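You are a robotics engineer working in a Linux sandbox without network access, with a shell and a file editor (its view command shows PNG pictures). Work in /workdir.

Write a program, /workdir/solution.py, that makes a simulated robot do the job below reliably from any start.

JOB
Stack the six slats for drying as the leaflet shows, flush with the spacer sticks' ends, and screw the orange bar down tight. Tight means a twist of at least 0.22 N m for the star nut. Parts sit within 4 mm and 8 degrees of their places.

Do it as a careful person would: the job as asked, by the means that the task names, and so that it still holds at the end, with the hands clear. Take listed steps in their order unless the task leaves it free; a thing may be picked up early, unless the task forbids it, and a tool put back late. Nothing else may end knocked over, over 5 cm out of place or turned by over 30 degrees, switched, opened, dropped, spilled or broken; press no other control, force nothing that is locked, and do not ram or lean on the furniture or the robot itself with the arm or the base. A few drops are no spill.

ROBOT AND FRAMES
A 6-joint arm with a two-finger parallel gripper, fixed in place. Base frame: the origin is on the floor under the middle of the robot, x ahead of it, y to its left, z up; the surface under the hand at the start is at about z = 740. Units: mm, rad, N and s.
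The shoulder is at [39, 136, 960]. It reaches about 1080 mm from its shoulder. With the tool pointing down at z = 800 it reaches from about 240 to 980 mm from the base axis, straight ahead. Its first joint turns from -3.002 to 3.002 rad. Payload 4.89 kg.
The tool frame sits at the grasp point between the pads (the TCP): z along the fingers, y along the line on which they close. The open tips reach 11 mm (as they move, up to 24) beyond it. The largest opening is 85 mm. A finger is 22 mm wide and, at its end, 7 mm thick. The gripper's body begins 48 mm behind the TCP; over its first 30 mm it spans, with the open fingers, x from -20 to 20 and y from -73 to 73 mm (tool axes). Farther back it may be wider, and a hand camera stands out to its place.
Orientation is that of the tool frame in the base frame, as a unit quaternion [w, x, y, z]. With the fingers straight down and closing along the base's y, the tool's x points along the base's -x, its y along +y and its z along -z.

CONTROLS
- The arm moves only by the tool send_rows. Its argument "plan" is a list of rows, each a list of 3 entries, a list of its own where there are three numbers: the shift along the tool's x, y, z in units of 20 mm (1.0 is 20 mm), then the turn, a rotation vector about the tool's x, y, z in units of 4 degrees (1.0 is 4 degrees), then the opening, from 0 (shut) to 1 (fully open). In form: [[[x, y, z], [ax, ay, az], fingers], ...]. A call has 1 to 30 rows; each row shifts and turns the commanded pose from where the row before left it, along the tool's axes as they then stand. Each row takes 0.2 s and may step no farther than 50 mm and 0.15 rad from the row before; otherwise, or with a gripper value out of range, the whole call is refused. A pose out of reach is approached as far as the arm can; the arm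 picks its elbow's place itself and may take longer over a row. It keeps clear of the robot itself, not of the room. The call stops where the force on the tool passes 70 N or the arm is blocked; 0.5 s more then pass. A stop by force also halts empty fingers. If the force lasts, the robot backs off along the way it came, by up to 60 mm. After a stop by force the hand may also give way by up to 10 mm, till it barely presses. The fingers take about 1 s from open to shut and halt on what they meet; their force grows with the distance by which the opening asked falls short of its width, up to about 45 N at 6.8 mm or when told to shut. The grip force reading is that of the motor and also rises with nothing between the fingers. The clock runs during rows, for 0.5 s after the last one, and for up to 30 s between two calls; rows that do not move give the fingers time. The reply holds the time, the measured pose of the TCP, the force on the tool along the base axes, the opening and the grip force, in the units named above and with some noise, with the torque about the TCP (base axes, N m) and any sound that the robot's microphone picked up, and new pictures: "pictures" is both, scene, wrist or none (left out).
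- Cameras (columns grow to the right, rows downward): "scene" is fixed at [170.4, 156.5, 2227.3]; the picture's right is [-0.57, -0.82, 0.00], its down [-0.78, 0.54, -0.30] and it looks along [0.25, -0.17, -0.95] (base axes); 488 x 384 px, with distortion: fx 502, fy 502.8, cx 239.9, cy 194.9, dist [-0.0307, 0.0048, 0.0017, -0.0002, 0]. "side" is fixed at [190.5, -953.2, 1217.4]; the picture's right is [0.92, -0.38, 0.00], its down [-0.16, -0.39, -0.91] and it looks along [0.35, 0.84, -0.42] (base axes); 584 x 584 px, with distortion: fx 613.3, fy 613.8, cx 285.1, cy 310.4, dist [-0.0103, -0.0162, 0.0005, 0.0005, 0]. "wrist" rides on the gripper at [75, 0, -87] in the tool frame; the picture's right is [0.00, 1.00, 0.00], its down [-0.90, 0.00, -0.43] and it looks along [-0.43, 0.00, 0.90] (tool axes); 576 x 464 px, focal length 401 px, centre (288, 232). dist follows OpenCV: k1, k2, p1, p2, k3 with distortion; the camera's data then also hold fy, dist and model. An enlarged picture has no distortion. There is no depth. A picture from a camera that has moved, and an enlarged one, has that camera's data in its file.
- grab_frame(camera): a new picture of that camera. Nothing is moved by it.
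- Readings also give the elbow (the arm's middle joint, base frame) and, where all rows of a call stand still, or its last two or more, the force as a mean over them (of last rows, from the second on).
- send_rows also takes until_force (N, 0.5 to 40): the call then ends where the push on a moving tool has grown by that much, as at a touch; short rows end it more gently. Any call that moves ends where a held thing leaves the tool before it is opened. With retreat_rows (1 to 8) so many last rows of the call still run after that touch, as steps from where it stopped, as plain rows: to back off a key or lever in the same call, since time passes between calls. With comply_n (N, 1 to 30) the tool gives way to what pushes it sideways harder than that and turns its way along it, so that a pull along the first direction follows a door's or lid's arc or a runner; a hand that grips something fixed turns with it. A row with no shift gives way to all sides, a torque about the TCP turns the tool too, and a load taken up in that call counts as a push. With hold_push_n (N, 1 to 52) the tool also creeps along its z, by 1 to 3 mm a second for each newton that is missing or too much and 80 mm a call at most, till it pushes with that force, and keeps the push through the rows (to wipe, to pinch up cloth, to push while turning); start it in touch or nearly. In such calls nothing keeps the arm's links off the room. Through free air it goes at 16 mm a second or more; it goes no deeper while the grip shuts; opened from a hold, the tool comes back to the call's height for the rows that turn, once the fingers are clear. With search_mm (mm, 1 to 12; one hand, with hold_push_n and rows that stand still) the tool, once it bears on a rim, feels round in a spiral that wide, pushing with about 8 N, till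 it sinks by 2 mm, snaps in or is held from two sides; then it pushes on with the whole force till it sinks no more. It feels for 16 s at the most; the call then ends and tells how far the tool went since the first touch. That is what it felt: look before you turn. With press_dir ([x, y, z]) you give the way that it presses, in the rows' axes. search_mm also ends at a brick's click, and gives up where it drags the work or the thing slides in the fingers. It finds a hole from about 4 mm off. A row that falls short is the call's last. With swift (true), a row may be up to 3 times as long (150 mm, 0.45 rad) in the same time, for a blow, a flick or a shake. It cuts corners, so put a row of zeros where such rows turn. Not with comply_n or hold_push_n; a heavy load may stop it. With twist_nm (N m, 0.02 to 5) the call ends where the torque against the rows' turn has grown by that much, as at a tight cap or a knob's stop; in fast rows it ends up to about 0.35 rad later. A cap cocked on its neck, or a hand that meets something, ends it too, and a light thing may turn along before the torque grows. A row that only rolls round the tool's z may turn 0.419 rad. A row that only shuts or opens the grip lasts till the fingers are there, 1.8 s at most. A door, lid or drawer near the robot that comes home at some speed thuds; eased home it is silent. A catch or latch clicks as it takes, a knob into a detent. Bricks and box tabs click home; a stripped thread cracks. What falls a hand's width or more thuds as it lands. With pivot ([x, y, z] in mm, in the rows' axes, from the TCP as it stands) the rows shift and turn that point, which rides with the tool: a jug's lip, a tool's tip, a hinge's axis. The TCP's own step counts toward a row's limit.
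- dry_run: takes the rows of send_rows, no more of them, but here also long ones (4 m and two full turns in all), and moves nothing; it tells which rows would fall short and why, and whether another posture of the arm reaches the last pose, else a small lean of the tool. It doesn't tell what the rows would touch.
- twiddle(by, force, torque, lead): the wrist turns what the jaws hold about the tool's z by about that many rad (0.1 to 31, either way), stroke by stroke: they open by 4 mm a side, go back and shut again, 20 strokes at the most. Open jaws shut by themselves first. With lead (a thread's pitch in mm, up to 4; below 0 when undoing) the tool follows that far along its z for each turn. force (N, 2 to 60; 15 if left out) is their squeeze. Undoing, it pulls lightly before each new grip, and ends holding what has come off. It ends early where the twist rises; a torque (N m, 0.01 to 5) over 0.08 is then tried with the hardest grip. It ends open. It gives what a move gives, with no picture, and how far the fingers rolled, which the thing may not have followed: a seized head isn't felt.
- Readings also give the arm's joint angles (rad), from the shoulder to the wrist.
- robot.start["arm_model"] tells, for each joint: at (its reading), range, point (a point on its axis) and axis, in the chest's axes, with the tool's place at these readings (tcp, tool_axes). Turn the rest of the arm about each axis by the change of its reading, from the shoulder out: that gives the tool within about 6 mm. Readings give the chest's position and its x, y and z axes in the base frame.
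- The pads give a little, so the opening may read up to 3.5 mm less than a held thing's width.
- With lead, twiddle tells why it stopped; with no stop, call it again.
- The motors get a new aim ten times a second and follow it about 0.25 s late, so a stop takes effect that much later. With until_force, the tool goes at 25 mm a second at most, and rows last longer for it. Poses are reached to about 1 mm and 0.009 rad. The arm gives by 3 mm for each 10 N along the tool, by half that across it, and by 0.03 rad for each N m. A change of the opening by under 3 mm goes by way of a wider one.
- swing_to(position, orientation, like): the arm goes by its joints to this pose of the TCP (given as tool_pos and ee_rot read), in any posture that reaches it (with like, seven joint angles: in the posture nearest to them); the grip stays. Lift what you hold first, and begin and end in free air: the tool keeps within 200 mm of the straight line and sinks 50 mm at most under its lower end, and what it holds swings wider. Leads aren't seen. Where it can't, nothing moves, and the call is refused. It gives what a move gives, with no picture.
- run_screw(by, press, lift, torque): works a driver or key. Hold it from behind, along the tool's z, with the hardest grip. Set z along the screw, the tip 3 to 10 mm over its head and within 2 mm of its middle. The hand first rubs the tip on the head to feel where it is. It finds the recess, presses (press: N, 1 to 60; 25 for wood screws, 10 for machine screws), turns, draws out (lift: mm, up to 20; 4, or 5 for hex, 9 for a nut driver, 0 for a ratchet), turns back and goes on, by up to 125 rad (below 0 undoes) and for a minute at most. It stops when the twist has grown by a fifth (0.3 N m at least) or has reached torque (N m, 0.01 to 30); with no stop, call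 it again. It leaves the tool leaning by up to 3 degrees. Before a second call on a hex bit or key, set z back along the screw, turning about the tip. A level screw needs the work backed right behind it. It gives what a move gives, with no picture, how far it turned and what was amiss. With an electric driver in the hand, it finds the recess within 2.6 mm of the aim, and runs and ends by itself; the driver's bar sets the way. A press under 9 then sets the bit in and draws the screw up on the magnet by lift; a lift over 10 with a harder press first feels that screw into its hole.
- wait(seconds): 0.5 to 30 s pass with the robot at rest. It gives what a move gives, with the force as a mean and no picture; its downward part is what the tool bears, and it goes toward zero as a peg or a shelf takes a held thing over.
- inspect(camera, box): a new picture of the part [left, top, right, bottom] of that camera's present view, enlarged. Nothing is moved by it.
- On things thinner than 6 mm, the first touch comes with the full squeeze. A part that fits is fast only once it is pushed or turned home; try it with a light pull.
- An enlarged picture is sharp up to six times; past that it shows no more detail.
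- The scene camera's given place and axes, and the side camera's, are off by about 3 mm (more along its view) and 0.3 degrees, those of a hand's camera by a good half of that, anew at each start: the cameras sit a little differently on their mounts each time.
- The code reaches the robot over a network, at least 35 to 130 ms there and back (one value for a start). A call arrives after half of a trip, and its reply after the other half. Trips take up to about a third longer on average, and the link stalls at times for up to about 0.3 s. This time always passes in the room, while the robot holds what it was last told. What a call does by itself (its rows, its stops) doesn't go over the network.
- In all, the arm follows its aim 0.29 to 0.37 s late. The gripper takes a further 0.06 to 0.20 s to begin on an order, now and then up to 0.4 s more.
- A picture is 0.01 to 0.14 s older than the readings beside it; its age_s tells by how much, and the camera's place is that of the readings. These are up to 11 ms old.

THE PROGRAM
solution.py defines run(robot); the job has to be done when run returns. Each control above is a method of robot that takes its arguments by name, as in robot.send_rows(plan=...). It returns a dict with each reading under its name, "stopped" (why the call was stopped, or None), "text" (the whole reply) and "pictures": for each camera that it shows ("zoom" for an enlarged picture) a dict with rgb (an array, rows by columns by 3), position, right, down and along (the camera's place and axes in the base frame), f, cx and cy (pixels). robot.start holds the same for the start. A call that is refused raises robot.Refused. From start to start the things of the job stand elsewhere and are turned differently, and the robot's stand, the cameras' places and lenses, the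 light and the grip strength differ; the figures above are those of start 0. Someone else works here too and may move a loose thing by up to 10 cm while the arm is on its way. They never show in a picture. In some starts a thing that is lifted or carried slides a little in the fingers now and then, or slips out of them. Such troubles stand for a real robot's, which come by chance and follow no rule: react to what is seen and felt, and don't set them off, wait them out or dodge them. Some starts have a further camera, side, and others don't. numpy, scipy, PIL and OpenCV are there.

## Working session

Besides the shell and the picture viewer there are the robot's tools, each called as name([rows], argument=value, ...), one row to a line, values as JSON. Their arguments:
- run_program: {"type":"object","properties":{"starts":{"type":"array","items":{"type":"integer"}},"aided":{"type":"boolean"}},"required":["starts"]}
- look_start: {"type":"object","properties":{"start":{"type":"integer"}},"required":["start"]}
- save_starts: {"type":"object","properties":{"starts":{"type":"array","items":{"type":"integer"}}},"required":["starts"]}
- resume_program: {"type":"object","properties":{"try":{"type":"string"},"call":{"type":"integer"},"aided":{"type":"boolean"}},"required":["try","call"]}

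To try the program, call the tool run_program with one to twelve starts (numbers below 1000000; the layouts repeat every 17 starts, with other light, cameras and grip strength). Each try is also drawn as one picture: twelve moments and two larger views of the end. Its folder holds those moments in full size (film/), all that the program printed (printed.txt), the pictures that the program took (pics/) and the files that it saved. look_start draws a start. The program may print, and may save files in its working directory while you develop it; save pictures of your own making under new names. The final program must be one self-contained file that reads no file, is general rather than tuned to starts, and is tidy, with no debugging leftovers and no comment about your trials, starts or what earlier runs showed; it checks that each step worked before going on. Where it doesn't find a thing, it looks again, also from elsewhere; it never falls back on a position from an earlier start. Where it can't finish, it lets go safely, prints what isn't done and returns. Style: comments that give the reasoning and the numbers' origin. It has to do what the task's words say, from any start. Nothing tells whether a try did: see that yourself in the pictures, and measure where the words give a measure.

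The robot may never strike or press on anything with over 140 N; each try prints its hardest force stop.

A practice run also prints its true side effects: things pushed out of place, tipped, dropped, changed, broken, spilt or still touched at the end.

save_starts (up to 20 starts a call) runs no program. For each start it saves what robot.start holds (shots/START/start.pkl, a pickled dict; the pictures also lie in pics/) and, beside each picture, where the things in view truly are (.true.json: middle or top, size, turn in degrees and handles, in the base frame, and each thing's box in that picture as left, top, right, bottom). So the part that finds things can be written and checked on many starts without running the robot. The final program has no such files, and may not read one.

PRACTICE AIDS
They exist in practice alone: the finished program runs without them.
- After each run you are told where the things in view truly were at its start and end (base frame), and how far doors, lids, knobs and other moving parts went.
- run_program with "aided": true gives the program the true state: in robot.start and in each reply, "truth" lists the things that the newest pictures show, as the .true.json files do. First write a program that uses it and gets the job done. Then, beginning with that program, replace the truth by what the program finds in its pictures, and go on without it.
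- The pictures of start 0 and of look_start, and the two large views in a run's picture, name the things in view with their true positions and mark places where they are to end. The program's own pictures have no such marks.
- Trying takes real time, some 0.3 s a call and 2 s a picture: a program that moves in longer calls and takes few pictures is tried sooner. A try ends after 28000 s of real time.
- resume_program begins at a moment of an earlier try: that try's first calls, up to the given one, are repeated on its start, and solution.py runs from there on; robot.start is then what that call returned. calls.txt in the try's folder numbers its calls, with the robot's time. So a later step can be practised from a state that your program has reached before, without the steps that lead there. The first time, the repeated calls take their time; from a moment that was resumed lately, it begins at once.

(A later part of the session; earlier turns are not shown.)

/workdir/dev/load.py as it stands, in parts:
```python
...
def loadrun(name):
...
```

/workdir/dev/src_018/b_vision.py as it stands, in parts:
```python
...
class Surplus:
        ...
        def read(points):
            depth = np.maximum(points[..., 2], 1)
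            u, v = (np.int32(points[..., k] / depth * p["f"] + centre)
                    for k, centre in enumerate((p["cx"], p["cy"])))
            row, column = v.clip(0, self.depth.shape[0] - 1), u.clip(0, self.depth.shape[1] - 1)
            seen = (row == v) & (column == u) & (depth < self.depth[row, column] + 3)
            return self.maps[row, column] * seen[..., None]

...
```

```bash
cd /workdir; sed -n 451,900p src/d_job.py; cat dev/tail.py dev/stress.py
```

```text
                    finger_boxes(hand.width))
        best = fit_part([view], kind, self.held.pose, GRIPPED, (), (8, 5, 3, 2))
        if best.support < 0.85:
            starts = itertools.product((0,) if kind is SLAT else (0, -4, 4, -8, 8), (0, -4),
                                       (0, -0.12, 0.12))
            slid = best_of(fit_part([view], kind, self.held.pose @ shift(x, 0, z) @ turn(y=pitch),
                                    SLID, (), (10, 5, 3, 2)) for x, z, pitch in starts)
            # The freer fit always does a little better; only a clear gain shows a slide.
            if slid.support > best.support + 0.12:
                best = slid
        if best.support < 0.45 or not self.is_holding():
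            raise Setback(f"the {kind.name} is not seen in the fingers")
        self.held = best

    def is_holding(self):
        """The thinnest part is 12 mm, and the pads give by up to 3.5 mm."""
        return self.held is not None and self.hand.width > 8.5

    def let_go(self):
        """Opens by 3.5 mm a side, and returns the part where it was let go."""
        part = Part(self.held.kind, self.hand.pose @ self.held.pose)
        self.hand.grip(self.hand.width + 7.5)
        self.held = None
        return part

    def free_place(self):
        """The tool's pose that lays the held part on the nearest place where it has 30 mm of
        room, and where a plain grasp will reach it."""
        hand, solids = self.hand, self.solids()
        now = hand.pose @ self.held.pose
        places = sorted((flat(x, y, BENCH, yaw) for x in range(-360, 481, 30)
                         for y in range(-150, 121, 30)
                         for yaw in (heading(now), np.pi / 2, -np.pi / 2, 0.0, np.pi)),
                        key=lambda place: apart(place, now))
        # Leaning toward its camera, the hand would touch the bench with it at about 45 degrees.
        for most_lean in np.radians([50, 44, 38, 30]):
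            down = set_down(self.held, most_lean) @ inverse(self.held.pose)
            if hand.room(flat(0, 0, BENCH + 5) @ down, hand.width, [BENCH_TOP]) < 3:
                continue
            for place in places:
                tool = place @ down
                if (hand.reaches(tool, 50) and hand.reaches(self.aloft(tool))
                        and hand.reaches(upright(*place[:2, 3], CARRY_Z), 50)
                        and clearance(self.load_points(tool), solids) > 30
                        and hand.room(tool, hand.width + 10, solids) > 10):
                    return tool
        raise Setback(f"there is no free place for the {self.held.kind.name}")

    def lower_and_let_go(self, z):
        """Lowers the held part till it touches, at about this height of the tool. The fingers
        draw back along themselves, so that a tipped part slides off the lower one."""
        hand = self.hand
        if not hand.feel(at_height(hand.aim, z + 6), 2.5):
            hand.feel(at_height(hand.aim, z - 10))
        sunk = 1 - hand.room(hand.pose, hand.width + 7.5, [BENCH_TOP])
        if sunk > 0:
            hand.move(shift(z=sunk) @ hand.aim)
        part = self.let_go()
        hand.move(hand.aim @ shift(z=-25), 6.0)
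        if part.lies_at(BENCH):
            self.loose.append(part.laid_at(BENCH))
        else:
            self.doubt = part.middle()

    def put_aside(self):
        tool = self.free_place()
        self.travel(shift(z=35) @ tool)
        self.lower_and_let_go(tool[2, 3])

    def plan_drag(self, part):
        """The shift that gives a hemmed-in part room for a grasp, with the tool's pose and the
        opening to press on its top: with both tips along it, or else with shut fingers."""
        hand, kind, others = self.hand, part.kind, self.solids(but=part)
        points, middle = part.points(), part.middle()
        top = points[np.linalg.norm(points - middle, axis=1) < 35][:, 2].max()
        presses = [(flat(*middle[:2], top, heading(part.pose) + yaw) @ turn(y=pitch)
                    @ shift(z=tip_reach(width) + 11 * abs(np.tan(pitch))) @ DOWN, width)
                   for pitch in np.radians([0, -15, 15, -30, 30])
                   for width, yaw in ((60, np.pi / 2), (60, -np.pi / 2), (0, 0), (0, np.pi))
                   if not (width and kind is NUT)]
        touching = min(0.0, clearance(points, others)) - 1.5
        options = []
        for angle in heading(part.pose) + np.arange(16) * np.pi / 8:
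            for distance in range(10, 171, 10):
                way = shift(distance * np.cos(angle), distance * np.sin(angle))
                if (clearance(apply(way, points), others) < touching
                        or apply(way, middle)[1] < min(middle[1], BENCH_Y[0] + 70)):
                    break
                room = max(hand.room(way @ grasp.over(part), grasp.opening, others)
                           for grasp in grasps(kind)[:6])
                if room > 2:
                    options.append((min(room, 8) - distance / 25, way))
        for _, way in sorted(options, key=lambda option: -option[0])[:20]:
            for tool, width in presses:
                if all(hand.reaches(pose) and hand.room(pose, width, others) > 1
                       for pose in hand.line(shift(z=1) @ tool, shift(z=1) @ way @ tool, 15.0)):
                    return way, tool, width
        return None

    def drag(self, part, way, tool, width):
        """The pads grip better than the bench does, so a press of 12 N draws even the bar along."""
        hand = self.hand
        hand.opening, self.doubt = width, apply(way, part.middle())
        self.travel(shift(z=20) @ tool)
        if hand.feel(shift(z=-8) @ tool, 1.5):
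            press = {"hold_push_n": 12, "press_dir": (-hand.aim[2, :3]).tolist()}
            hand.follow([], still=8, **press)
            hand.move(way @ hand.aim, 4.0, **press)
            part.pose = way @ part.pose
        hand.move(shift(z=20) @ hand.aim, 8.0)

    # ----------------------------------------------------------------------------- placing

    def plan_place(self, step):
        """The part's target, turned whichever of its equal ways suits the hand, and the gap
        over it at which the hand has room to open: 0 except beside the end wall."""
        hand, solids = self.hand, self.solids()
        options = []
        for way in step.kind.ways:
            target = step.target @ way
            tool = target @ inverse(self.held.pose)
            if hand.reaches(at_height(tool, CARRY_Z)):
                last = posture(hand.frame @ tool)[1]
                gaps = (gap for gap in range(13)
                        if hand.room(shift(z=gap) @ tool, step.kind.grip + 7, solids) > 0.7)
                options += [(gap, abs(last), target) for gap in itertools.islice(gaps, 1)]
        if not options:
            raise Setback(f"the {step.kind.name} cannot be placed as it is held")
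        gap, _, target = min(options, key=lambda option: option[:2])
        return target, gap

    def lay_slat(self, target):
        """Its ends are out of the camera's view, so the slat is lowered 12 mm short of its place
        and felt against the end wall, which is 3 mm past that place."""
        hand = self.hand
        tool = target @ inverse(self.held.pose)
        hand.move(shift(12, 0, hand.aim[2, 3] - tool[2, 3]) @ tool)
        if hand.feel(shift(12, 0, 9) @ tool, 3.5, 4.0):
            return False
        # A slat that has slid in the fingers touches early, and would rub on its way to the wall.
        hand.feel(shift(12, 0, -4) @ tool)
        if hand.pose[2, 3] > tool[2, 3] + 2.5:
            return False
        tool = at_height(tool, hand.pose[2, 3])
        hand.settle(shift(12, 0, 4) @ tool)
        if not hand.feel(shift(-20, 0, 4) @ tool, 0.9):
            raise Setback("the slat did not reach the end wall")
        tool = shift(hand.pose[0, 3] + 2.7 - tool[0, 3]) @ tool
        hand.settle(shift(z=3) @ tool)
        return hand.feel(shift(z=-4) @ tool, 0.8)

    def thread(self, target, gap):
        """Lowers the held stick or bar over the rods, till it rests or hangs gap mm over its seat.

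        The holes have 0.75 mm of play, about the arm's own error. So the hand yields to a rod's
        sideways push, and where the part catches, on a rod's top or its shank, the hand circles
        with a light press till it drops.
        """
        hand = self.hand
        seat = target[2, 3]
        end = seat + gap if gap else seat - 4

        def tool(z):
            return at_height(target, z) @ inverse(self.held.pose)

        foot, last_touch, stalls = ROD_TOP + 3, np.inf, 0
        hand.settle(tool(foot + 4), point=self.held.pose[:3, 3])
        hand.follow([], still=4)
        free = hand.force
        while foot > end:
            ledge = max(z for z in (ROD_TOP, SHANK_TOP, end + 4, -np.inf) if z < foot + 2.9)
            near = foot < ledge + 3.1
            goal = max(end, ledge - 4 if near else max(foot - 15, ledge + 3))
            touched = hand.feel(tool(goal), 0.7 if near else 1.5, 3.0 if near else 5.0, still=3)
            foot = (hand.pose @ self.held.pose)[2, 3] if touched else goal
            # The bar's seat is only 3 mm under the shanks' tops: one end may still hang there.
            sure = self.held.kind is not BAR or foot > last_touch - 0.8
            if touched and sure and foot < seat + gap + 1.6:
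                break
            push = (hand.force - free) * [1, 1, 0]
            if np.linalg.norm(push) > (1.8 if touched else 1.0):
                # The arm gives by 0.15 mm for each N; a little more frees the hole's wall.
                hand.trim = hand.trim + np.clip(0.22 * push, -1, 1)
                hand.move(tool(foot))
            if touched:
                stalls, last_touch = stalls + 1 if foot > last_touch - 1.5 else 1, foot
                if stalls > 3 and foot < seat + gap + 6:
                    break       # it rests, having slid down in the fingers
                if stalls > 5:
                    return False
                radius = min(0.7 + 0.5 * stalls, 3.5 if foot > ROD_TOP - 3 else 2.2)
                shares = np.arange(1, 25) / 24
                hand.follow([shift(*hand.trim) @ shift(
                    *(radius * np.sin(np.pi * share) * np.array([np.cos(angle), np.sin(angle)])))
                    @ tool(foot - min(1.4, 8 * share))
                    for share, angle in zip(shares, 6 * np.pi * shares + stalls)])
                hand.move(tool(foot - 0.7))
        return True

    def start_nut(self, target):
        """Sets the nut on the rod, whose plain tip goes 7 mm into it before the thread begins.
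        The robot feels round in a spiral till the nut sinks, and pushes it home."""
        hand = self.hand
        tool = at_height(target, ROD_TOP) @ inverse(self.held.pose)
        hand.settle(shift(z=7) @ tool, point=self.held.pose[:3, 3])
        if not hand.feel(shift(z=-10) @ tool, 0.8):
            return False
        hand.rest(hold_push_n=8, search_mm=4)
        return ROD_TOP - 11 < (hand.pose @ self.held.pose)[2, 3] < ROD_TOP - 4.5

    def turn_nut(self, x, foot, yaw):
        """Centres the open fingers on a nut and turns it till it is tight; the thread is M8."""
        hand = self.hand
        hand.settle(upright(x, 0, foot + NUT_FLOOR + tip_reach(NUT.grip), yaw))
        for _ in range(5):
            if "rose to the torque" in hand.twiddle(by=31, force=15, lead=1.25, torque=TIGHT):
                return
        raise Setback("the star nut does not come tight")

    def place(self, step):
        """Seats the held part. If it does not go home, it is lifted and measured again."""
        hand = self.hand
        for _ in range(3):
            target, _ = self.plan_place(step)
            self.travel(at_height(target @ inverse(self.held.pose), CARRY_Z))
            self.measure_held()
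            target, gap = self.plan_place(step)
            seated = (self.lay_slat(target) if step.kind is SLAT else
                      self.start_nut(target) if step.kind is NUT else self.thread(target, gap))
            if seated and self.is_holding():
                break
        else:
            raise Setback(f"the {step.kind.name} does not go into its place")
        part = self.let_go()
        if step.kind is NUT:
            self.turn_nut(target[0, 3], part.pose[2, 3], heading(hand.aim @ DOWN))
        step.part = Part(step.kind, target)

    # ---------------------------------------------------------------------------- checking

    def reopen(self, step, part):
        """Counts a step, and all those over it, as not done; part is where its part now is."""
        step.part = part
        for other in self.steps:
            if other.part and (other is step or other.z > step.z):
                self.loose.append(other.part)
                other.part = None

    def inspect(self, z, covered=False):
        """Looks along a course, from over its near end. A part that is out of its place counts
        as loose again; one that is not seen has to be sought, unless others cover it."""
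        hand = self.hand
        course = [step for step in self.steps if step.part and step.z == z]
        kind = course[0].kind
        hand.follow(self.rising())
        yaw = np.round(heading(hand.aim @ DOWN) / (np.pi / 2)) * np.pi / 2
        view = self.look_from(flat(0, 0, max(CARRY_Z, z + 140), yaw)
                              @ shift(70 - kind.outline[:, 0].max()) @ DOWN)
        for step in course:
            solids = self.solids(but=step.part)
            seen = Part(kind, step.target, 0.0)
            for x, y, yaw in [(0, 0, 0), *itertools.product(*SEARCH_ON_STACK[kind])]:
                fit = fit_part([view], kind, step.target @ flat(x, y, 0, yaw),
                               LYING if kind is SLAT else THREADED, (), (6, 4, 2, 2), solids)
                seen = fit if fit.support > seen.support + 0.05 else seen
                if seen.support > 0.65:
                    break
            if seen.support < (0.6 if covered else 0.4):
                if not covered:
                    self.reopen(step, None)
                    self.doubt = step.target[:3, 3]
            elif step.is_met(seen):
                step.part = seen
            else:
                self.reopen(step, seen)

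    def inspect_after_fall(self):
        """A falling part can only have moved the two top courses, and none under a nut."""
        self.shaken = False
        for depth in (0, 1):
            placed = [step for step in self.steps if step.part]
            heights = sorted({step.z for step in placed}, reverse=True)
            if len(heights) > depth and placed[-1].kind is not NUT:
                self.inspect(heights[depth], covered=depth > 0)

    def feel_top(self, x, y, top, yaw):
        """How far over that height the shut fingers meet something; they press in by 0.7 mm."""
        hand = self.hand
        tool = upright(x, y, top + tip_reach(0), yaw)
        hand.follow(self.rising())
        hand.grip(0.0)
        self.travel(shift(z=9) @ tool)
        hand.feel(shift(z=-6) @ tool, 0.8)
        high = hand.pose[2, 3] + 0.7 - tool[2, 3]
        hand.follow(self.rising())
        return high

    def check_bar(self, step):
        """Feels for both ends of the bar. One that hangs on a rod's shank is 3 mm too high, and
        its nut would tighten without pressing on the stack; then the bar is put on again."""
        highs = [self.feel_top(x, -35, step.z + BAR.height, np.pi / 2) for x in (-ROD_X, ROD_X)]
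        if max(highs) > 1.6:
            self.reopen(step, step.part)

    def check_nut(self, step):
        """Tries a nut's twist again, since the other nut draws the bar down under it; then feels
        for its top with shut fingers, as a nut that jammed on the thread is tight too."""
        hand, x = self.hand, step.target[0, 3]
        top = step.z + NUT.height
        hand.follow(self.rising())
        hand.opening = 50.0
        self.travel(upright(x, 0, top + 45))
        view = hand.look()
        nut = best_of(fit_part([view], NUT, step.target @ turn(z=yaw), THREADED, (), (6, 4, 3, 2))
                      for yaw in np.arange(6) * NUT.period / 6)
        if nut.support < 0.35:
            step.part = None
            raise Setback("a star nut is not in its place")
        yaw = np.pi / 2 + wrap(heading(nut.pose) - np.pi / 2, NUT.period)
        hand.move(upright(x, 0, top + 35, yaw))
        self.turn_nut(x, step.z + 1, yaw)
        if not -3 < self.feel_top(x, 0, top, yaw) < 1.6:
            raise Setback("a star nut is tight, but not down on the bar")

    # --------------------------------------------------------------------------- the whole

    def advance(self, step):
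        """One piece of work toward a step. Parts that lie astray come first, from the top down."""
        astray = sorted((part for part in self.loose if not part.lies_at(BENCH)),
                        key=lambda part: -part.middle()[2])
        in_way = [part for part in astray if clearance(part.points(), [STACK_SPACE]) < 0]
        if self.shaken and not in_way:
            self.inspect_after_fall()
            return
        wanted = [part for part in self.loose if part.kind is step.kind]
        ready = [] if in_way else sorted((part for part in wanted if part not in astray),
                                         key=lambda part: self.best_grasp(part, step.raised)[0])
        for part in astray + ready:
            raised = step.raised if part in wanted else 0.0
            if self.best_grasp(part, raised)[1]:
                grasp = self.take(part, raised)
                if part in astray:
                    self.doubt = part.middle()      # it may have hidden or moved what is under it
                if grasp.plain and part in wanted and not self.shaken and in_way in ([], [part]):
                    self.place(step)
                    if step.kind is not NUT:
                        self.inspect(step.z)
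                    if step.kind is BAR and step.part:
                        self.check_bar(step)
                else:
                    self.put_aside()
                return
        if not in_way + wanted:
            raise Setback(f"no {step.kind.name} is to be seen")
        self.make_room(in_way or wanted)

    def make_room(self, blocked):
        """For parts that no grasp fits: drags one clear, or else takes a neighbour away."""
        for part in blocked:
            plan = self.plan_drag(part)
            if plan:
                self.drag(part, *plan)
                return
        points = np.concatenate([part.points() for part in blocked])
        placed = [step for step in self.steps if step.part]
        if placed and placed[-1].kind is not NUT and clearance(points, [STACK_SPACE]) < 0:
            self.reopen(placed[-1], placed[-1].part)
        for part in sorted(self.loose, key=lambda part: clearance(points, part.boxes())):
            near = clearance(points, part.boxes()) < 40 or not part.lies_at(BENCH)
            if near and part not in blocked and self.best_grasp(part)[1]:
                self.take(part)
                self.put_aside()
                return
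        # They may have been mistaken, so they are sought afresh.
        self.loose = [part for part in self.loose if part not in blocked]
        raise Setback(f"the fingers have no room at the {blocked[0].kind.name}")

    def free_hand(self):
        """Lays down what the fingers still hold, and lifts the hand clear."""
        if self.held:
            self.hand.follow([], still=3)
            if self.is_holding():
                self.put_aside()
            else:
                self.held, self.shaken = None, True
        self.hand.follow(self.rising())

    def work(self):
        """Goes on till the job is done, or till six setbacks in a row have brought no progress."""
        prepared, setbacks, most_done = False, 0, 0
        for _ in range(5 * len(self.steps)):
            try:
                if not prepared:
                    self.prepare(setbacks)
                    prepared = True
                self.free_hand()
                if self.doubt is not None:
                    self.survey(setbacks)
                to_do = [step for step in self.steps if not step.part]
                if len(self.steps) - len(to_do) > most_done:
                    setbacks, most_done = 0, len(self.steps) - len(to_do)
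                if to_do:
                    self.advance(to_do[0])
                else:
                    for step in self.steps[-2:]:
                        self.check_nut(step)
                    self.look_from(upright(0, -100, SURVEY_Z))
                    return
            except (Setback, self.robot.Refused) as setback:
                setbacks += 1
                if setbacks > 6:
                    raise
                print(f"Trying again: {setback}.")
                self.doubt = self.hand.pose[:3, 3] if prepared else None
        raise Setback("the parts do not stay in their places")

    def give_up(self):
        """Leaves the hand empty and clear; if no free place can be reached, the part is set down
        straight under it."""
        try:
            self.free_hand()
        except (Setback, self.robot.Refused):
            if self.is_holding():
                drop = self.load_points(self.hand.aim)[:, 2].min() - BENCH
                self.lower_and_let_go(self.hand.aim[2, 3] - drop)
            self.held = None
            self.hand.follow(self.rising())


def run(robot):
    job = Job(robot)
    try:
        job.work()
        print("Done: the slats are stacked and both star nuts are tight.")
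    except (Setback, robot.Refused) as trouble:
        left = ", ".join(step.kind.name for step in job.steps if not step.part)
        print(f"Not finished: {trouble}. Still to do: {left or 'the check of the star nuts'}.")
        with contextlib.suppress(Setback, robot.Refused):
            job.give_up()


# ======== development only
import pickle as _pk, time as _tm, traceback as _tb
np.set_printoptions(suppress=True,precision=1,linewidth=200)
_LOG=open('log.txt','w'); _REC=[]; _G={}
def _log(*a): print(f"[{_G['job'].hand.reply.get('t',0):.0f}]" if 'job' in _G else '',*a,file=_LOG,flush=True)
def _six(T): return f"({T[0,3]:.1f},{T[1,3]:.1f},{T[2,3]:.1f}|{np.degrees(rotvec(T)).round(1)})"
_NAME={'slat':'fresh sawn slat'}
def _truth(kind,pose):
    h=_G['job'].hand; T=[t for t in (h.reply.get('truth') or []) if t['name']==_NAME.get(kind.name,kind.name)]
    if not T: return ''
    c=pose@shift(z=kind.height/2); t=min(T,key=lambda t:np.linalg.norm(apply(inverse(h.frame),t['centre'])-c[:3,3]))
    return f"truth-est {apply(inverse(h.frame),t['centre'])-c[:3,3]} yaw {np.degrees(wrap(np.radians(t.get('yaw',0))-heading(h.frame@c),kind.period)):.1f} tilt {t.get('tilt')}"
class _Rob:
    def __init__(s,r): s._r=r; s.start=r.start; s.Refused=r.Refused; _REC.append(('start',{},r.start))
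    def __getattr__(s,n):
        def f(**k):
            r=getattr(s._r,n)(**k); _REC.append((n,k,r))
            if n=='twiddle': _log('  twiddle',k,'|',' '.join(l for l in r['text'].split('\n') if 'rolled' in l or 'stopped' in l or 'sound' in l),r['tool_pos'][2],r['width'])
            elif 'sound' in r.get('text',''): _log('  SOUND',[l for l in r['text'].split('\n') if 'sound' in l])
            return r
        return f
def _wrap(cls,name,after):
    old=getattr(cls,name)
    def new(s,*a,**k):
        try: r=old(s,*a,**k)
        except Setback as e:
            if not getattr(e,'said',0): _log('SETBACK in',name,e,'call',len(_REC)-1,_six(_G['job'].hand.pose)); e.said=1
            raise
        after(s,r,*a,**k); return r
    setattr(cls,name,new)
_wrap(Job,'calibrate',lambda s,r,*a:_log('frame',_six(s.hand.frame),'mount',_six(s.hand.mount),'grey',round(s.hand.grey,2)))
_wrap(Job,'find_loose',lambda s,r,*a:_log('loose',' '.join(f"{p.kind.name.split()[-1]}({p.pose[0,3]:.0f},{p.pose[1,3]:.0f},{p.pose[2,3]:.0f};{p.support:.2f})" for p in s.loose)))
_wrap(Job,'take',lambda s,r,p,*a:_log('TOOK',p.kind.name,_six(p.pose),f"cost {r.cost:.0f} plain {r.plain} w {s.hand.width} F {s.hand.reply['grasp_force']} call {len(_REC)-1}"))
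_wrap(Job,'measure_held',lambda s,r:_log('  held',_six(DOWN@s.held.pose),f"sup {s.held.support:.2f}",_truth(s.held.kind,s.hand.pose@s.held.pose),'call',len(_REC)-1))
_wrap(Job,'let_go',lambda s,r:_log('  let go',_six(r.pose)))
_wrap(Job,'inspect',lambda s,r,z,**k:[_log('  seen',_six(o.part.pose),f"sup {o.part.support:.2f}",_truth(o.kind,o.part.pose),'call',len(_REC)-1) for o in s.steps if o.part and o.z==z])
_wrap(Job,'look_round',lambda s,r,p:_log('  round',np.array(p),len(r)))
for _n in ('advance','free_hand','prepare','place','put_aside','survey','work'): _wrap(Job,_n,lambda *a,**k:None)
def _feel(s,r,goal,*a,**k):
    j=_G['job']
    if j.held and (r or k.get('still')): _log('    feel',r,_six(s.pose@j.held.pose),'err',(s.pose-goal)[:2,3],'F',s.force)
_wrap(Hand,'feel',_feel)
_wrap(Job,'check_nut',lambda s,r,*a:_log('NUT ok'))
_wrap(Job,'feel_top',lambda s,r,*a:_log('  TOP',round(r,2),'F',s.hand.force))
_wrap(Job,'reopen',lambda s,r,st,p:_log('REOPEN',st.kind.name,st.z,_six(p.pose) if p else None))
_wrap(Job,'drag',lambda s,r,p,w,t,o:_log('DRAG',p.kind.name,_six(p.pose),w[:2,3],o,'call',len(_REC)-1))
_wrap(Job,'seek',lambda s,r,k,*a:_log('SEEK',k.name,r,*((_six(s.loose[-1].pose),round(s.loose[-1].support,2),_truth(k,s.loose[-1].pose)) if r else ()),'call',len(_REC)-1))
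def _sd(s):
    e=inverse(s.aim)@s.pose
    if abs(e[:3,3]).max()>3.5 or abs(rotvec(e)).max()>.02: _log('  drift',_six(e))
    _osd(s)
_osd=Hand.shed_drift; Hand.shed_drift=_sd
_wrap(Job,'start_nut',lambda s,r,*a:_log('    search',r,_six(s.hand.pose@s.held.pose),s.hand.reply['stopped']))
_oi=Job.__init__
def _ni(s,r): _oi(s,r); _G['job']=s
Job.__init__=_ni
_run=run
def run(robot):
    try: _run(_Rob(robot))
    except Exception: print(_tb.format_exc()[-1500:])
    _log('END')
    h=_G['job'].hand
    if h.reply.get('truth') is not None:
        TT=list(h.reply['truth'])+list(robot.grab_frame(camera='scene').get('truth') or []); E=[]
        for s in _G['job'].steps:
            c=s.target@shift(z=s.kind.height/2); T=[t for t in TT if t['name']==_NAME.get(s.kind.name,s.kind.name)]
            if T:
                t=min(T,key=lambda t:np.linalg.norm(apply(inverse(h.frame),t['centre'])-c[:3,3])); e=apply(inverse(h.frame),t['centre'])-c[:3,3]
                E.append((np.linalg.norm(e[:2]),abs(e[2]),0 if s.kind is NUT else abs(np.degrees(wrap(np.radians(t['yaw'])-heading(h.frame@c),np.pi)))))
        _log('FINAL n',len(E),'xy,z,yaw',np.max(E,axis=0))
    for _,_,r in _REC:
        for p in (r.get('pictures') or {}).values():
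            if isinstance(p.get('rgb'),np.ndarray): p['rgb']=cv2.imencode('.jpg',p['rgb'][:,:,::-1],[cv2.IMWRITE_JPEG_QUALITY,98,cv2.IMWRITE_JPEG_SAMPLING_FACTOR,cv2.IMWRITE_JPEG_SAMPLING_FACTOR_444])[1].tobytes()
    _pk.dump(_REC,open('rec.pkl','wb'))

# ======== development only: lets parts fall in mid-carry, to exercise the recovery
_S={'n':0,'kinds':{}}
_otravel=Job.travel
def _travel(s,goal):
    h=s.hand
    if 'rng' not in _S: _S['rng']=np.random.default_rng(int(abs(_REC[0][2]['pictures']['wrist']['rgb'].astype(float).sum()))%100000+SEED)
    rng=_S['rng']
    if s.held and _S.pop('fresh',0) and _S['n']<4 and _S['kinds'].get(s.held.kind,0)<2 and rng.random()<{SLAT:.12,STICK:.25,BAR:.4,NUT:.6}[s.held.kind]:
        _S['n']+=1; _S['kinds'][s.held.kind]=_S['kinds'].get(s.held.kind,0)+1
        up,above=s.rising(),h.within_reach(s.aloft(goal)); rest=s.route(up[-1],above); k=int(rng.integers(1,len(rest)+1))
        h.trim=np.zeros(3); h.follow(up+rest[:k]); h.opening=85.; h.follow(rest[k:k+2],still=1); h.opening=0.; h.follow([],still=6)
        _log('INJECT',s.held.kind.name,_six(h.pose)); raise Setback('injected')
    _otravel(s,goal)
Job.travel=_travel
_wrap(Job,'take',lambda s,r,*a:_S.update(fresh=r.plain))
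```

```bash
cd /workdir; cut -c1-260 runs/018_start9/log.txt | grep -v "^\[[0-9]*\]     feel False" | head -150; cat runs/018_start9/printed.txt | tail -20
```

```text
[60] frame (649.6,-85.8,0.0|[ -0.   -0.  -90.2]) mount (-0.9,1.1,-1.6|[0.1 0.  0.3]) grey -0.05
[60] loose slat(412,-68,740;0.86) slat(-404,-58,740;0.84) slat(-282,-132,740;0.80) slat(-168,-103,740;0.69) slat(297,-104,740;0.77) slat(224,-131,740;0.66) bar(2,-167,740;0.91) stick(-279,53,740;0.92) stick(292,97,740;0.81) stick(144,88,740;0.84) stick(-368,16
[93] TOOK slat (411.5,-68.6,740.0|[-0.   0.  77.9]) cost -5 plain True w 49.8 F 38.6 call 33
[98]   held (0.1,-0.2,-25.1|[ 0.   0.  -0.1]) sup 0.87 truth-est [ 1.3  0.1 -0.4] yaw -0.1 tilt 0 call 35
[110]     feel True (11.3,39.5,764.2|[ 0.  -0.1  0.3]) err [-0.7 -0.5] F [-0.5  0.5  0.1]
[119]     feel True (-4.4,40.5,768.0|[ 0.  -0.3  0.3]) err [15.5  0.5] F [ 0.7  0.6 -1.9]
[122]     feel True (-1.1,40.4,764.1|[ 0.  -0.1  0.3]) err [0.7 0.4] F [-0.8  0.7 -0.5]
[124]   let go (-1.1,40.4,764.1|[ 0.  -0.1  0.3])
[129]   seen (0.1,40.4,764.0|[ 0.  -0.   0.1]) sup 0.76 truth-est [-0.1 -0.  -0.5] yaw 0.1 tilt 0 call 51
[145] TOOK slat (-404.6,-58.6,740.0|[-0.   0.  80.2]) cost -5 plain True w 50.1 F 38.9 call 61
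[151]   held (0.1,-0.1,-24.8|[0.  0.  0.1]) sup 0.84 truth-est [ 0.5 -0.1 -0.3] yaw 0.1 tilt 0 call 63
[163]     feel True (12.2,-40.3,764.1|[-0.2  0.   0.3]) err [ 0.2 -0.3] F [ 0.9 -1.6  1.8]
[168]     feel True (-3.3,-39.7,767.8|[-0.2  0.   0.1]) err [16.7  0.4] F [ 1.2  0.4 -0.1]
[174]     feel True (-0.7,-40.4,763.9|[-0.2  0.   0.1]) err [-0.1 -0.3] F [ 0.1 -1.8  1.1]
[176]   let go (-0.7,-40.4,763.9|[-0.2  0.   0.1])
[180] REOPEN slat 764.0 (5.5,40.2,764.0|[-0.   0.   0.2])
[180]   seen (0.5,-40.5,764.0|[ 0.  0. -0.]) sup 0.84 truth-est [-0.2  0.9 -0.5] yaw 0.2 tilt 0 call 78
[207]   round [  5.5  40.2 771.5] 4
[207] SETBACK in take the slat is not where it was call 90 (6.2,71.5,938.8|[126.9 127.3  -0.1])
[232]   round [  6.2  71.5 938.8] 4
[254]   drift (3.9,1.1,-0.6|[ 0.2 -0.1  0.4])
[319]   round [  0.3  40.4 771.7] 4
[319] SEEK slat True (0.3,40.4,764.0|[0.4 0.  0.2]) 0.99 truth-est [-0.2  0.1 -0.5] yaw 0.0 tilt 0 call 123
[319] loose slat(-282,-132,740;0.83) slat(-168,-103,740;0.84) slat(297,-105,740;0.76) slat(225,-132,740;0.74) bar(2,-167,740;0.93) stick(-279,53,740;0.95) stick(293,96,740;0.92) stick(144,88,740;0.93) stick(-367,163,740;0.77) nut(-160,112,740;0.95) nut(147,-83
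[358] TOOK spacer stick (-279.5,53.1,740.0|[ 0.   0.  -2.6]) cost -5 plain True w 22.0 F 40.0 call 132
[367] INJECT spacer stick (-85.6,28.7,910.7|[ 126.9 -127.7   -0.3])
[367] SETBACK in place injected call 135 (-85.6,28.7,910.7|[ 126.9 -127.7   -0.3])
[393]   round [-85.6  28.7 910.7] 4
[410]   drift (4.3,-0.5,-0.3|[0.  0.2 0.5])
[425] loose slat(-282,-132,740;0.90) slat(-168,-103,740;0.88) slat(297,-104,740;0.82) slat(224,-131,740;0.73) bar(2,-167,740;0.93) stick(292,96,740;0.89) stick(144,88,740;0.92) stick(-368,163,740;0.77) nut(-160,112,740;0.92) nut(147,-84,740;0.93) stick(144,88,
[436]   seen (0.2,40.3,764.0|[0.  0.  0.2]) sup 0.89 truth-est [-0.1  0.1 -0.5] yaw 0.0 tilt 0 call 163
[436]   seen (-0.1,-40.6,764.0|[0. 0. 0.]) sup 0.90 truth-est [ 0.5  0.9 -0.5] yaw 0.2 tilt 0 call 163
[476] TOOK spacer stick (291.4,97.1,740.0|[0.  0.  3.2]) cost -5 plain True w 21.8 F 39.7 call 174
[482]   held (-29.8,-0.0,-29.8|[0.  0.1 0.1]) sup 0.98 truth-est [-0.1  0.5  0.3] yaw 0.5 tilt 0 call 176
[497]     feel True (-84.6,0.4,839.8|[-0.1  0.3 89.7]) err [0.6 0.5] F [0.3 0.2 0.3]
[504]     feel True (-84.5,0.3,839.2|[-0.1  0.3 89.7]) err [0.7 0.4] F [-0.7 -0.5 -0.6]
[512]     feel True (-84.8,0.3,837.9|[-0.2  0.7 89.6]) err [0.6 0.6] F [-0.7 -1.2 -0.1]
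[520]     feel True (-85.0,0.5,836.8|[-0.3  0.7 89.7]) err [0.3 0.8] F [-0.1 -2.5  0.5]
[538]     feel True (-84.9,-1.3,793.8|[-0.3  0.7 89.6]) err [ 0.4 -1. ] F [0.1 0.3 2.6]
[547]     feel True (-85.0,-1.3,793.7|[-0.2  0.6 89.6]) err [ 0.3 -1. ] F [ 0.2 -0.2  1.3]
[556]     feel True (-84.6,-1.1,793.6|[-0.2  0.6 89.6]) err [ 0.7 -0.8] F [-0.5 -0.1  1.2]
[565]     feel True (-84.6,-0.8,793.5|[-0.2  0.6 89.6]) err [ 0.7 -0.5] F [0.6 0.1 0.7]
[575]     feel True (-84.5,-1.2,793.2|[-0.1  0.4 89.6]) err [ 0.8 -1. ] F [ 0.3 -0.4  0.7]
[585]     feel True (-84.9,-0.9,793.2|[-0.1  0.6 89.6]) err [ 0.5 -0.7] F [-0.1 -0.2  0.7]
[588]   held (-29.7,-0.2,-29.8|[ 0.   0.2 -0.2]) sup 0.95 truth-est [-0.5  0.6 -0.6] yaw -0.1 tilt 0 call 221
[595]     feel True (-83.4,-0.2,863.7|[-0.2  0.8 89.8]) err [1.9 0.2] F [ 0.3 -0.6 -0.4]
[611]     feel True (-84.4,0.2,839.7|[-0.2  0.8 89.8]) err [0.9 0.6] F [-0.1 -0.3  1. ]
[631]     feel True (-85.7,-0.3,793.3|[-0.2  0.8 89.8]) err [-0.4  0.1] F [-0.1 -1.   4.6]
[640]     feel True (-85.4,0.1,793.3|[-0.2  0.8 89.8]) err [-0.1  0.5] F [ 0.3  0.9 -0.3]
[649]     feel True (-85.6,-0.3,793.3|[-0.2  0.8 89.8]) err [-0.3  0.1] F [ 0.3 -0.7  1.2]
[659]     feel True (-85.3,0.3,793.2|[-0.2  0.8 89.8]) err [0.  0.7] F [ 0.2 -0.2  0.3]
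[668]     feel True (-85.3,-0.3,793.2|[-0.2  0.8 89.8]) err [0.  0.1] F [1.1 0.1 0.7]
[678]     feel True (-85.1,0.1,793.0|[-0.1  0.7 89.8]) err [0.2 0.4] F [0.7 0.2 0.8]
[681]   held (-29.8,-0.0,-29.8|[ 0.   0.2 -0.1]) sup 0.95 truth-est [ 0.4 -0.1 -0.1] yaw 0.4 tilt 0 call 261
[709]     feel True (-85.6,0.3,793.2|[-0.1  0.7 89.8]) err [-0.3  0.5] F [ 0.  -0.1  0.5]
[719]     feel True (-85.5,0.3,793.1|[-0.1  0.7 89.8]) err [-0.2  0.5] F [ 0.  -0.5  0.9]
[728]     feel True (-85.2,0.3,793.2|[-0.1  0.7 89.8]) err [0.1 0.5] F [-0.1 -0.2 -0.3]
[738]     feel True (-85.2,0.3,793.2|[-0.1  0.7 89.8]) err [0.1 0.5] F [-0.5 -0.1  0.6]
[748]     feel True (-85.1,0.1,793.3|[-0.4  0.6 89.8]) err [0.1 0.4] F [-0.2  0.1  1.4]
[757]     feel True (-85.8,0.1,793.2|[-0.2  0.8 89.8]) err [-0.5  0.4] F [-0.4 -1.2  1. ]
[757] SETBACK in place the spacer stick does not go into its place call 293 (-85.6,30.2,822.7|[ 126.8 -126.9    0.1])
[765]     feel True (-28.8,120.1,768.7|[-0.6  0.4  0.1]) err [0.8 0. ] F [0.2 0.5 0.1]
[766]   let go (-28.8,120.1,768.7|[-0.6  0.4  0.1])
[792]   round [-28.7 120.1 775.7] 4
[824] loose slat(-282,-132,740;0.88) slat(-168,-103,740;0.87) slat(297,-104,740;0.83) slat(224,-132,740;0.82) bar(2,-167,740;0.97) stick(144,88,740;0.93) stick(-367,163,740;0.94) nut(-160,112,740;0.95) nut(147,-84,740;0.96) stick(144,87,740;0.93) stick(-50,107
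[871] TOOK spacer stick (-368.4,162.4,740.0|[-0.   0.  94.2]) cost -5 plain True w 22.1 F 39.8 call 330
[876]   held (-29.0,0.0,-30.4|[ 0.   0.  -0.2]) sup 0.98 truth-est [ 0.1  0.6 -0. ] yaw 0.5 tilt 0 call 332
[891]     feel True (-85.6,0.9,839.9|[ 0.1 -0.1 89.7]) err [-0.4  0.8] F [0.1 0.1 0.8]
[916]   let go (-85.4,0.3,785.1|[ 0.1 -0.1 89.7])
[921]   seen (-85.4,-0.5,779.0|[ 0.  -0.  89.5]) sup 0.95 truth-est [-0.4  1.5 -0. ] yaw 0.7 tilt 0 call 350
[953] SETBACK in take the fingers met something at the spacer stick call 357 (-77.5,113.5,776.2|[178.5 -21.9   0. ])
[982]   round [-77.5 113.5 776.2] 4
[999]   drift (4.4,0.8,2.9|[-0.2  0.1  0. ])
[1014] loose slat(-282,-132,740;0.85) slat(-168,-103,740;0.84) slat(297,-104,740;0.75) slat(225,-131,740;0.71) bar(2,-167,740;0.93) stick(144,87,740;0.95) nut(-160,112,740;0.94) nut(147,-83,740;0.94) stick(144,87,740;0.96) stick(-50,107,740;0.94)
[1053] SETBACK in take the fingers met something at the spacer stick call 388 (-76.4,114.7,771.8|[178.5 -21.8   0.3])
[1082]   round [-76.4 114.7 771.8] 4
[1113] loose slat(-282,-132,740;0.88) slat(-168,-103,740;0.89) slat(297,-104,740;0.80) slat(224,-131,740;0.78) bar(2,-167,740;0.92) stick(144,87,740;0.96) nut(-160,112,740;0.93) nut(147,-84,740;0.96) stick(144,87,740;0.96) stick(-50,107,740;0.93)
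[1151] SETBACK in take the fingers met something at the spacer stick call 418 (-49.3,108.2,777.4|[-178.5   21.8    0.3])
[1180]   round [-49.3 108.2 777.4] 4
[1204]   drift (-3.6,-0.8,1.0|[0.2 0.1 0.4])
[1212] loose slat(-282,-132,740;0.92) slat(-168,-103,740;0.84) slat(297,-104,740;0.77) slat(225,-131,740;0.80) bar(2,-167,740;0.93) stick(144,87,740;0.92) nut(-160,112,740;0.93) nut(147,-83,740;0.91) stick(144,87,740;0.92) stick(-50,107,740;0.95)
[1244] SETBACK in take the fingers met something at the spacer stick call 448 (-49.3,106.9,777.3|[ 22.2 178.6  -0.3])
[1268]   round [-49.3 106.9 777.3] 4
[1300] loose slat(-282,-132,740;0.85) slat(-168,-103,740;0.86) slat(297,-104,740;0.73) slat(224,-131,740;0.71) bar(2,-167,740;0.94) stick(144,87,740;0.94) nut(-160,112,740;0.94) nut(147,-83,740;0.95) stick(144,87,740;0.94) stick(-50,107,740;0.93)
[1338] SETBACK in take the fingers met something at the spacer stick call 479 (-77.8,115.2,771.7|[178.5 -22.2   0.1])
[1367]   round [-77.8 115.2 771.7] 4
[1399] loose slat(-282,-132,740;0.91) slat(-168,-103,740;0.87) slat(297,-104,740;0.82) slat(224,-131,740;0.82) bar(2,-167,740;0.96) stick(144,88,740;0.93) nut(-160,112,740;0.92) nut(147,-84,740;0.95) stick(144,88,740;0.93) stick(-50,107,740;0.94)
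[1430] SETBACK in take the fingers met something at the spacer stick call 508 (-76.2,113.6,771.7|[ 22.  178.7   0. ])
[1454]   round [-76.2 113.6 771.7] 4
[1470]   drift (3.7,0.5,1.4|[-0.2  0.1  0.3])
[1486] loose slat(-282,-132,740;0.86) slat(-168,-103,740;0.88) slat(297,-104,740;0.78) slat(224,-131,740;0.83) bar(2,-167,740;0.92) stick(144,87,740;0.92) nut(-160,112,740;0.92) nut(147,-83,740;0.91) stick(144,87,740;0.92) stick(-50,107,740;0.94)
[1523] SETBACK in take the fingers met something at the spacer stick call 539 (-93.6,117.7,772.1|[-176.3   21.7   18.2])
[1525] END
[1525] FINAL n 13 xy,z,yaw [166.6 109.   72.2]
Trying again: the slat is not where it was.
Trying again: injected.
Trying again: the spacer stick does not go into its place.
Trying again: the fingers met something at the spacer stick.
Trying again: the fingers met something at the spacer stick.
Trying again: the fingers met something at the spacer stick.
Trying again: the fingers met something at the spacer stick.
Trying again: the fingers met something at the spacer stick.
Trying again: the fingers met something at the spacer stick.
Not finished: the fingers met something at the spacer stick. Still to do: spacer stick, slat, slat, spacer stick, spacer stick, slat, slat, press bar, star nut, star nut.
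```

```bash
cd /workdir; cat dev/load.py dev/calls.py dev/sum.py; ls runs/018_start9 runs/018_start9/pics | head -40
```

```text
import glob,pickle,time,sys
np_=None
for f in sorted(glob.glob('/workdir/src/*.py')): exec(compile(open(f).read(),f,'exec'))
np.set_printoptions(suppress=True,precision=2,linewidth=200)
def toolpose(pos,q):
    T=shift(*pos); T[:3,:3]=Rotation.from_quat([*q[1:],q[0]]).as_matrix(); return T
def mkview(s,frame=np.eye(4),mount=np.eye(4),grey=0):
    T=inverse(frame)@toolpose(s['pos'],s['q'])
    return View(s['pic'],frame,mount,grey,[b.at(T) for b in finger_boxes(s['w'])])
def draw(view,items,k=2,solids=()):
    im=cv2.resize(view.picture['rgb'][:,:,::-1],None,fx=k,fy=k,interpolation=cv2.INTER_CUBIC).copy()
    for edges,pose in items:
        P,n,f,c=find_edges(view,edges,pose,1.5,None,solids)
        for p,cc in zip(view.project(apply(pose,P[:,0])),c):
            x,y=((p+.5)*k-.5).round().astype(int); im[y:y+1+(k>2),x:x+1+(k>2)]=(0,255,0) if cc else (0,0,255)
    return im
import re
def loadrun(name):
    rec=pickle.load(open(f'/workdir/runs/{name}/rec.pkl','rb'))
    for _,_,r in rec:
        for p in (r.get('pictures') or {}).values():
            if isinstance(p.get('rgb'),bytes): p['rgb']=np.ascontiguousarray(cv2.imdecode(np.frombuffer(p['rgb'],np.uint8),1)[:,:,::-1])
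    l=[x for x in open(f'/workdir/runs/{name}/log.txt') if ' frame ' in x][0]
    n=[float(x) for x in re.findall(r'-?\d+\.\d*',l[l.index('frame'):])]
    class R: start=rec[0][2]
    h=Hand(R); h.frame=twist(np.r_[n[:3],np.radians(n[3:6])]); h.mount=twist(np.r_[n[6:9],np.radians(n[9:12])]); h.grey=n[12]
    return rec,h
def handview(h,r): return View(r['pictures']['wrist'],h.frame@h.pose_in(r),h.mount,h.grey,finger_boxes(r['width']))
def crop(im,c,w,hh):
    x=int(np.clip(c[0]-w/2,0,im.shape[1]-w)); y=int(np.clip(c[1]-hh/2,0,im.shape[0]-hh)); return im[y:y+hh,x:x+w]
import sys
sys.path.insert(0,'/workdir/dev')
exec(open('/workdir/dev/load.py').read())
rec,h=loadrun(sys.argv[1])
for c in range(int(sys.argv[2]),min(len(rec),int(sys.argv[3])+1)):
    n,k,r=rec[c]
    if 'tool_pos' not in r: print(c,n); continue
    T=h.pose_in(r); S=np.eye(4)
    for row in k.get('plan',[]): S=S@twist(np.r_[np.array(row[0])*20,np.radians(np.array(row[1])*4)])
    print(c,n[:5],len(k.get('plan',[])),'d',(T[:3,:3]@S[:3,3]).round(1),'->',T[:3,3].round(1),'tilt',np.degrees(lean(T)).round(0),'w',r['width'],'F',(h.frame[:3,:3].T@r['wrist_force']).round(1),{a:b for a,b in k.items() if a!='plan'} or '',(r['stopped'] or '')[:60])
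import sys,re,glob
for d in sorted(glob.glob(f'/workdir/runs/{sys.argv[1]}_start*'),key=lambda x:int(x.split('start')[-1])):
    L=open(d+'/log.txt').read().split('\n'); out=[]; cur=''
    for l in L:
        if 'TOOK' in l:
            m=re.search(r'TOOK (.*?) \(.*cost (\S+) plain (\w+)',l); out.append(' '+m[1].split()[-1][:2]+('' if m[2]=='-5' else f'c{m[2]}')+':')
        elif 'feel True' in l and out and not out[-1].startswith(' sl'): out[-1]+='t'+re.search(r'\((.*?)\|',l)[1].split(',')[2][:3]
        elif '  held (' in l and out and float(re.search(r'sup (\S+)',l)[1])<0.75: out[-1]+='H'+re.search(r'sup (\S+)',l)[1]
        elif '  seen (' in l and float(re.search(r'sup (\S+)',l)[1])<0.6: out[-1]+='S'+re.search(r'sup (\S+)',l)[1]
        elif 'injected' in l: pass
        elif any(k in l for k in ('INJECT','SETBACK','SOUND','SEEK','DRAG','REOPEN')): out.append('\n   '+l[:150]+'\n  ')
        elif 'twiddle' in l: out[-1]+=' r'+(re.search(r'rolled: (-?\d+)',l) or ['','?'])[1]+('!' if 'rose' in l else '')
        elif 'TOP' in l: out.append(' T'+l.split()[2])
        elif 'FINAL' in l or 'END' in l: out.append(' '+l)
    print(d.split('_')[-1],''.join(out))
runs/018_start9:
calls.txt
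film
film.png
log.txt
pics
printed.txt
rec.pkl
solution.py

runs/018_start9/pics:
000_scene.json
000_scene.png
000_side.json
000_side.png
000_wrist.json
000_wrist.png
001_scene.json
001_scene.png
003_wrist.json
003_wrist.png
007_wrist.json
007_wrist.png
009_wrist.json
009_wrist.png
012_wrist.json
012_wrist.png
014_wrist.json
014_wrist.png
017_wrist.json
017_wrist.png
019_wrist.json
019_wrist.png
022_wrist.json
022_wrist.png
025_wrist.json
025_wrist.png
027_wrist.json
027_wrist.png
030_wrist.json
```

```bash
cd /workdir; python3 dev/calls.py 018_start9 293 300; python3 dev/calls.py 018_start9 351 359; grep " loose " runs/018_start9/log.txt | cut -c200-500 | head -6; cat > /tmp/m.py <<'E'
import sys,cv2,numpy as np,glob
run=sys.argv[1]; ims=[]
for c in sys.argv[2:]:
    f=glob.glob(f'/workdir/runs/{run}/pics/{int(c):03d}_wrist.png')
    if f:
        im=cv2.imread(f[0]); cv2.putText(im,c,(5,20),0,.7,(0,0,255),2); ims.append(im)
while len(ims)%3: ims.append(ims[0]*0)
cv2.imwrite('/tmp/m.png',np.vstack([np.hstack(ims[i:i+3]) for i in range(0,len(ims),3)]))
E
cp /tmp/m.py dev/m.py; ls runs/018_start9/pics | grep wrist.png | tr '\n' ' ' | cut -c1-1500
```

```text
293 send_ 14 d [-0.  -0.1 -7. ] -> [-85.6  30.2 822.7] tilt 1.0 w 21.8 F [-0.4 -1.2  1. ] {'until_force': 3.0} stopped in row 3: the force on the tool changed by as much a
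294 send_ 3 d [0. 0. 0.] -> [-85.5  30.2 822.7] tilt 1.0 w 21.8 F [ 0.2 -0.1 -0.1]  
295 send_ 22 d [ 90.8 -86.6 -18.8] -> [  1.4 121.5 802.9] tilt 1.0 w 21.8 F [ 0.3 -0.3 -0.7]  
296 send_ 12 d [ -0.2  -0.2 -28. ] -> [  1.2 120.5 798.3] tilt 1.0 w 21.8 F [0.2 0.5 0.1] {'until_force': 3.0} stopped in row 4: the force on the tool changed by as much a
297 send_ 3 d [0. 0. 0.] -> [  1.3 120.6 798.4] tilt 1.0 w 29.7 F [ 0.3 -1.2  1.3]  
298 send_ 5 d [ 0.1  0.2 25. ] -> [  1.8 120.8 823.2] tilt 1.0 w 29.7 F [ 0.6 -0.4  0.3]  
299 send_ 5 d [ 0.5  0.6 86.7] -> [  2.6 121.9 910.2] tilt 1.0 w 29.7 F [-0.3  0.2  0.6]  
300 send_ 3 d [-58.8  -0.3  30.4] -> [-57.9 122.4 940.4] tilt 1.0 w 85.5 F [-0.   0.4 -0.2]  
351 send_ 1 d [0. 0. 0.] -> [ -0.7   5.5 918.9] tilt 0.0 w 85.2 F [ 0.  -0.2  0.7]  
352 send_ 15 d [-124.7  -49.6  -91.8] -> [-77.3 113.9 826.6] tilt 0.0 w 28.7 F [ 0.3 -0.6  0.1]  
353 send_ 1 d [0. 0. 0.] -> [-77.4 113.8 826.6] tilt 0.0 w 28.7 F [-0.4  0.8  0.8] {'pictures': 'wrist'} 
354 send_ 3 d [  0.1  -0.1 -32. ] -> [-78.2 115.6 795. ] tilt 0.0 w 28.7 F [ 0.7  0.3 -0.4]  
355 send_ 1 d [0. 0. 0.] -> [-78.2 115.6 795. ] tilt 0.0 w 28.7 F [-0.3 -0.3  0.2]  
356 send_ 1 d [ 0.3 -0.9 -0.1] -> [-77.6 114.7 795.2] tilt 0.0 w 28.7 F [-0.5 -0.6 -0.2]  
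357 send_ 12 d [ -0.   -0.1 -28. ] -> [-77.5 113.5 776.2] tilt 0.0 w 28.7 F [ 0.1 -0.5  0. ] {'until_force': 6.0} stopped in row 11: the force on the tool changed by as much 
358 send_ 7 d [  0.    0.4 133.9] -> [-78.5 114.7 910.6] tilt 0.0 w 28.7 F [ 0.   0.  -0.4]  
359 send_ 24 d [29.4  6.6 29.9] -> [-107.7  114.3  940.1] tilt 0.0 w 85.4 F [-0.5 -0.5  0.3]  
) stick(292,97,740;0.81) stick(144,88,740;0.84) stick(-368,163,740;0.80) nut(-160,111,740;0.82) nut(147,-84,740;0.88)
) stick(-367,163,740;0.77) nut(-160,112,740;0.95) nut(147,-83,740;0.93)
7) nut(-160,112,740;0.92) nut(147,-84,740;0.93) stick(144,88,740;0.90)
5) nut(147,-84,740;0.96) stick(144,87,740;0.93) stick(-50,107,740;0.91)
 stick(144,87,740;0.96) stick(-50,107,740;0.94)
 stick(144,87,740;0.96) stick(-50,107,740;0.93)
000_wrist.png 003_wrist.png 007_wrist.png 009_wrist.png 012_wrist.png 014_wrist.png 017_wrist.png 019_wrist.png 022_wrist.png 025_wrist.png 027_wrist.png 030_wrist.png 033_wrist.png 038_wrist.png 047_wrist.png 067_wrist.png 071_wrist.png 081_wrist.png 100_wrist.png 103_wrist.png 106_wrist.png 108_wrist.png 110_wrist.png 114_wrist.png 117_wrist.png 120_wrist.png 122_wrist.png 126_wrist.png 128_wrist.png 131_wrist.png 133_wrist.png 135_wrist.png 137_wrist.png 140_wrist.png 142_wrist.png 145_wrist.png 147_wrist.png 149_wrist.png 153_wrist.png 156_wrist.png 171_wrist.png 173_wrist.png 175_wrist.png 179_wrist.png 181_wrist.png 183_wrist.png 185_wrist.png 187_wrist.png 190_wrist.png 192_wrist.png 194_wrist.png 198_wrist.png 202_wrist.png 212_wrist.png 261_wrist.png 304_wrist.png 346_wrist.png 348_wrist.png 350_wrist.png 353_wrist.png 356_wrist.png 358_wrist.png 360_wrist.png 362_wrist.png 364_wrist.png 366_wrist.png 368_wrist.png 371_wrist.png 379_wrist.png 398_wrist.png 401_wrist.png 409_wrist.png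 411_wrist.png 413_wrist.png 416_wrist.png 418_wrist.png 420_wrist.png 422_wrist.png 424_wrist.png 426_wrist.png 429_wrist.png 431_wrist.png 434_wrist.png 442_wrist.png 444_wrist.png 446_wrist.png 449_wrist.png 451_wrist.png 453_wrist.png 455_wrist.png 457_wrist.png 459_wrist.png 461_wrist.png 463_wrist.png 467_wrist.png 473_wrist.png 475_wrist.png 477_wrist.png 480_wrist.png 482_wrist.png 484_wrist.png 486_wrist.png 488_wrist.png 490_wrist.png 493_wrist.png 495_wrist.png 497_wrist.png 50
```

```bash
cd /workdir; cat > dev/m.py <<'E'
import sys
exec(open('/workdir/dev/load.py').read())
rec,h=loadrun(sys.argv[1]); ims=[]
a=sys.argv[2:]
cs=[c for x in a for c in (range(int(x.split('-')[0]),int(x.split('-')[1])+1) if '-' in x else [int(x)])]
for c in cs:
    p=(rec[c][2].get('pictures') or {}).get('wrist')
    if p is not None:
        im=p['rgb'][:,:,::-1].copy(); cv2.putText(im,str(c),(5,20),0,.7,(0,0,255),2); ims.append(im)
n=min(3,len(ims))
while len(ims)%n: ims.append(ims[0]*0)
cv2.imwrite('/tmp/m.png',np.vstack([np.hstack(ims[i:i+n]) for i in range(0,len(ims),n)]))
E
python3 dev/m.py 018_start9 299-308 353; sed -n '/send_rows/p' runs/018_start9/calls.txt | head -3
```

```text
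2 5.1 s send_rows
3 6.0 s send_rows
4 11.6 s send_rows
```

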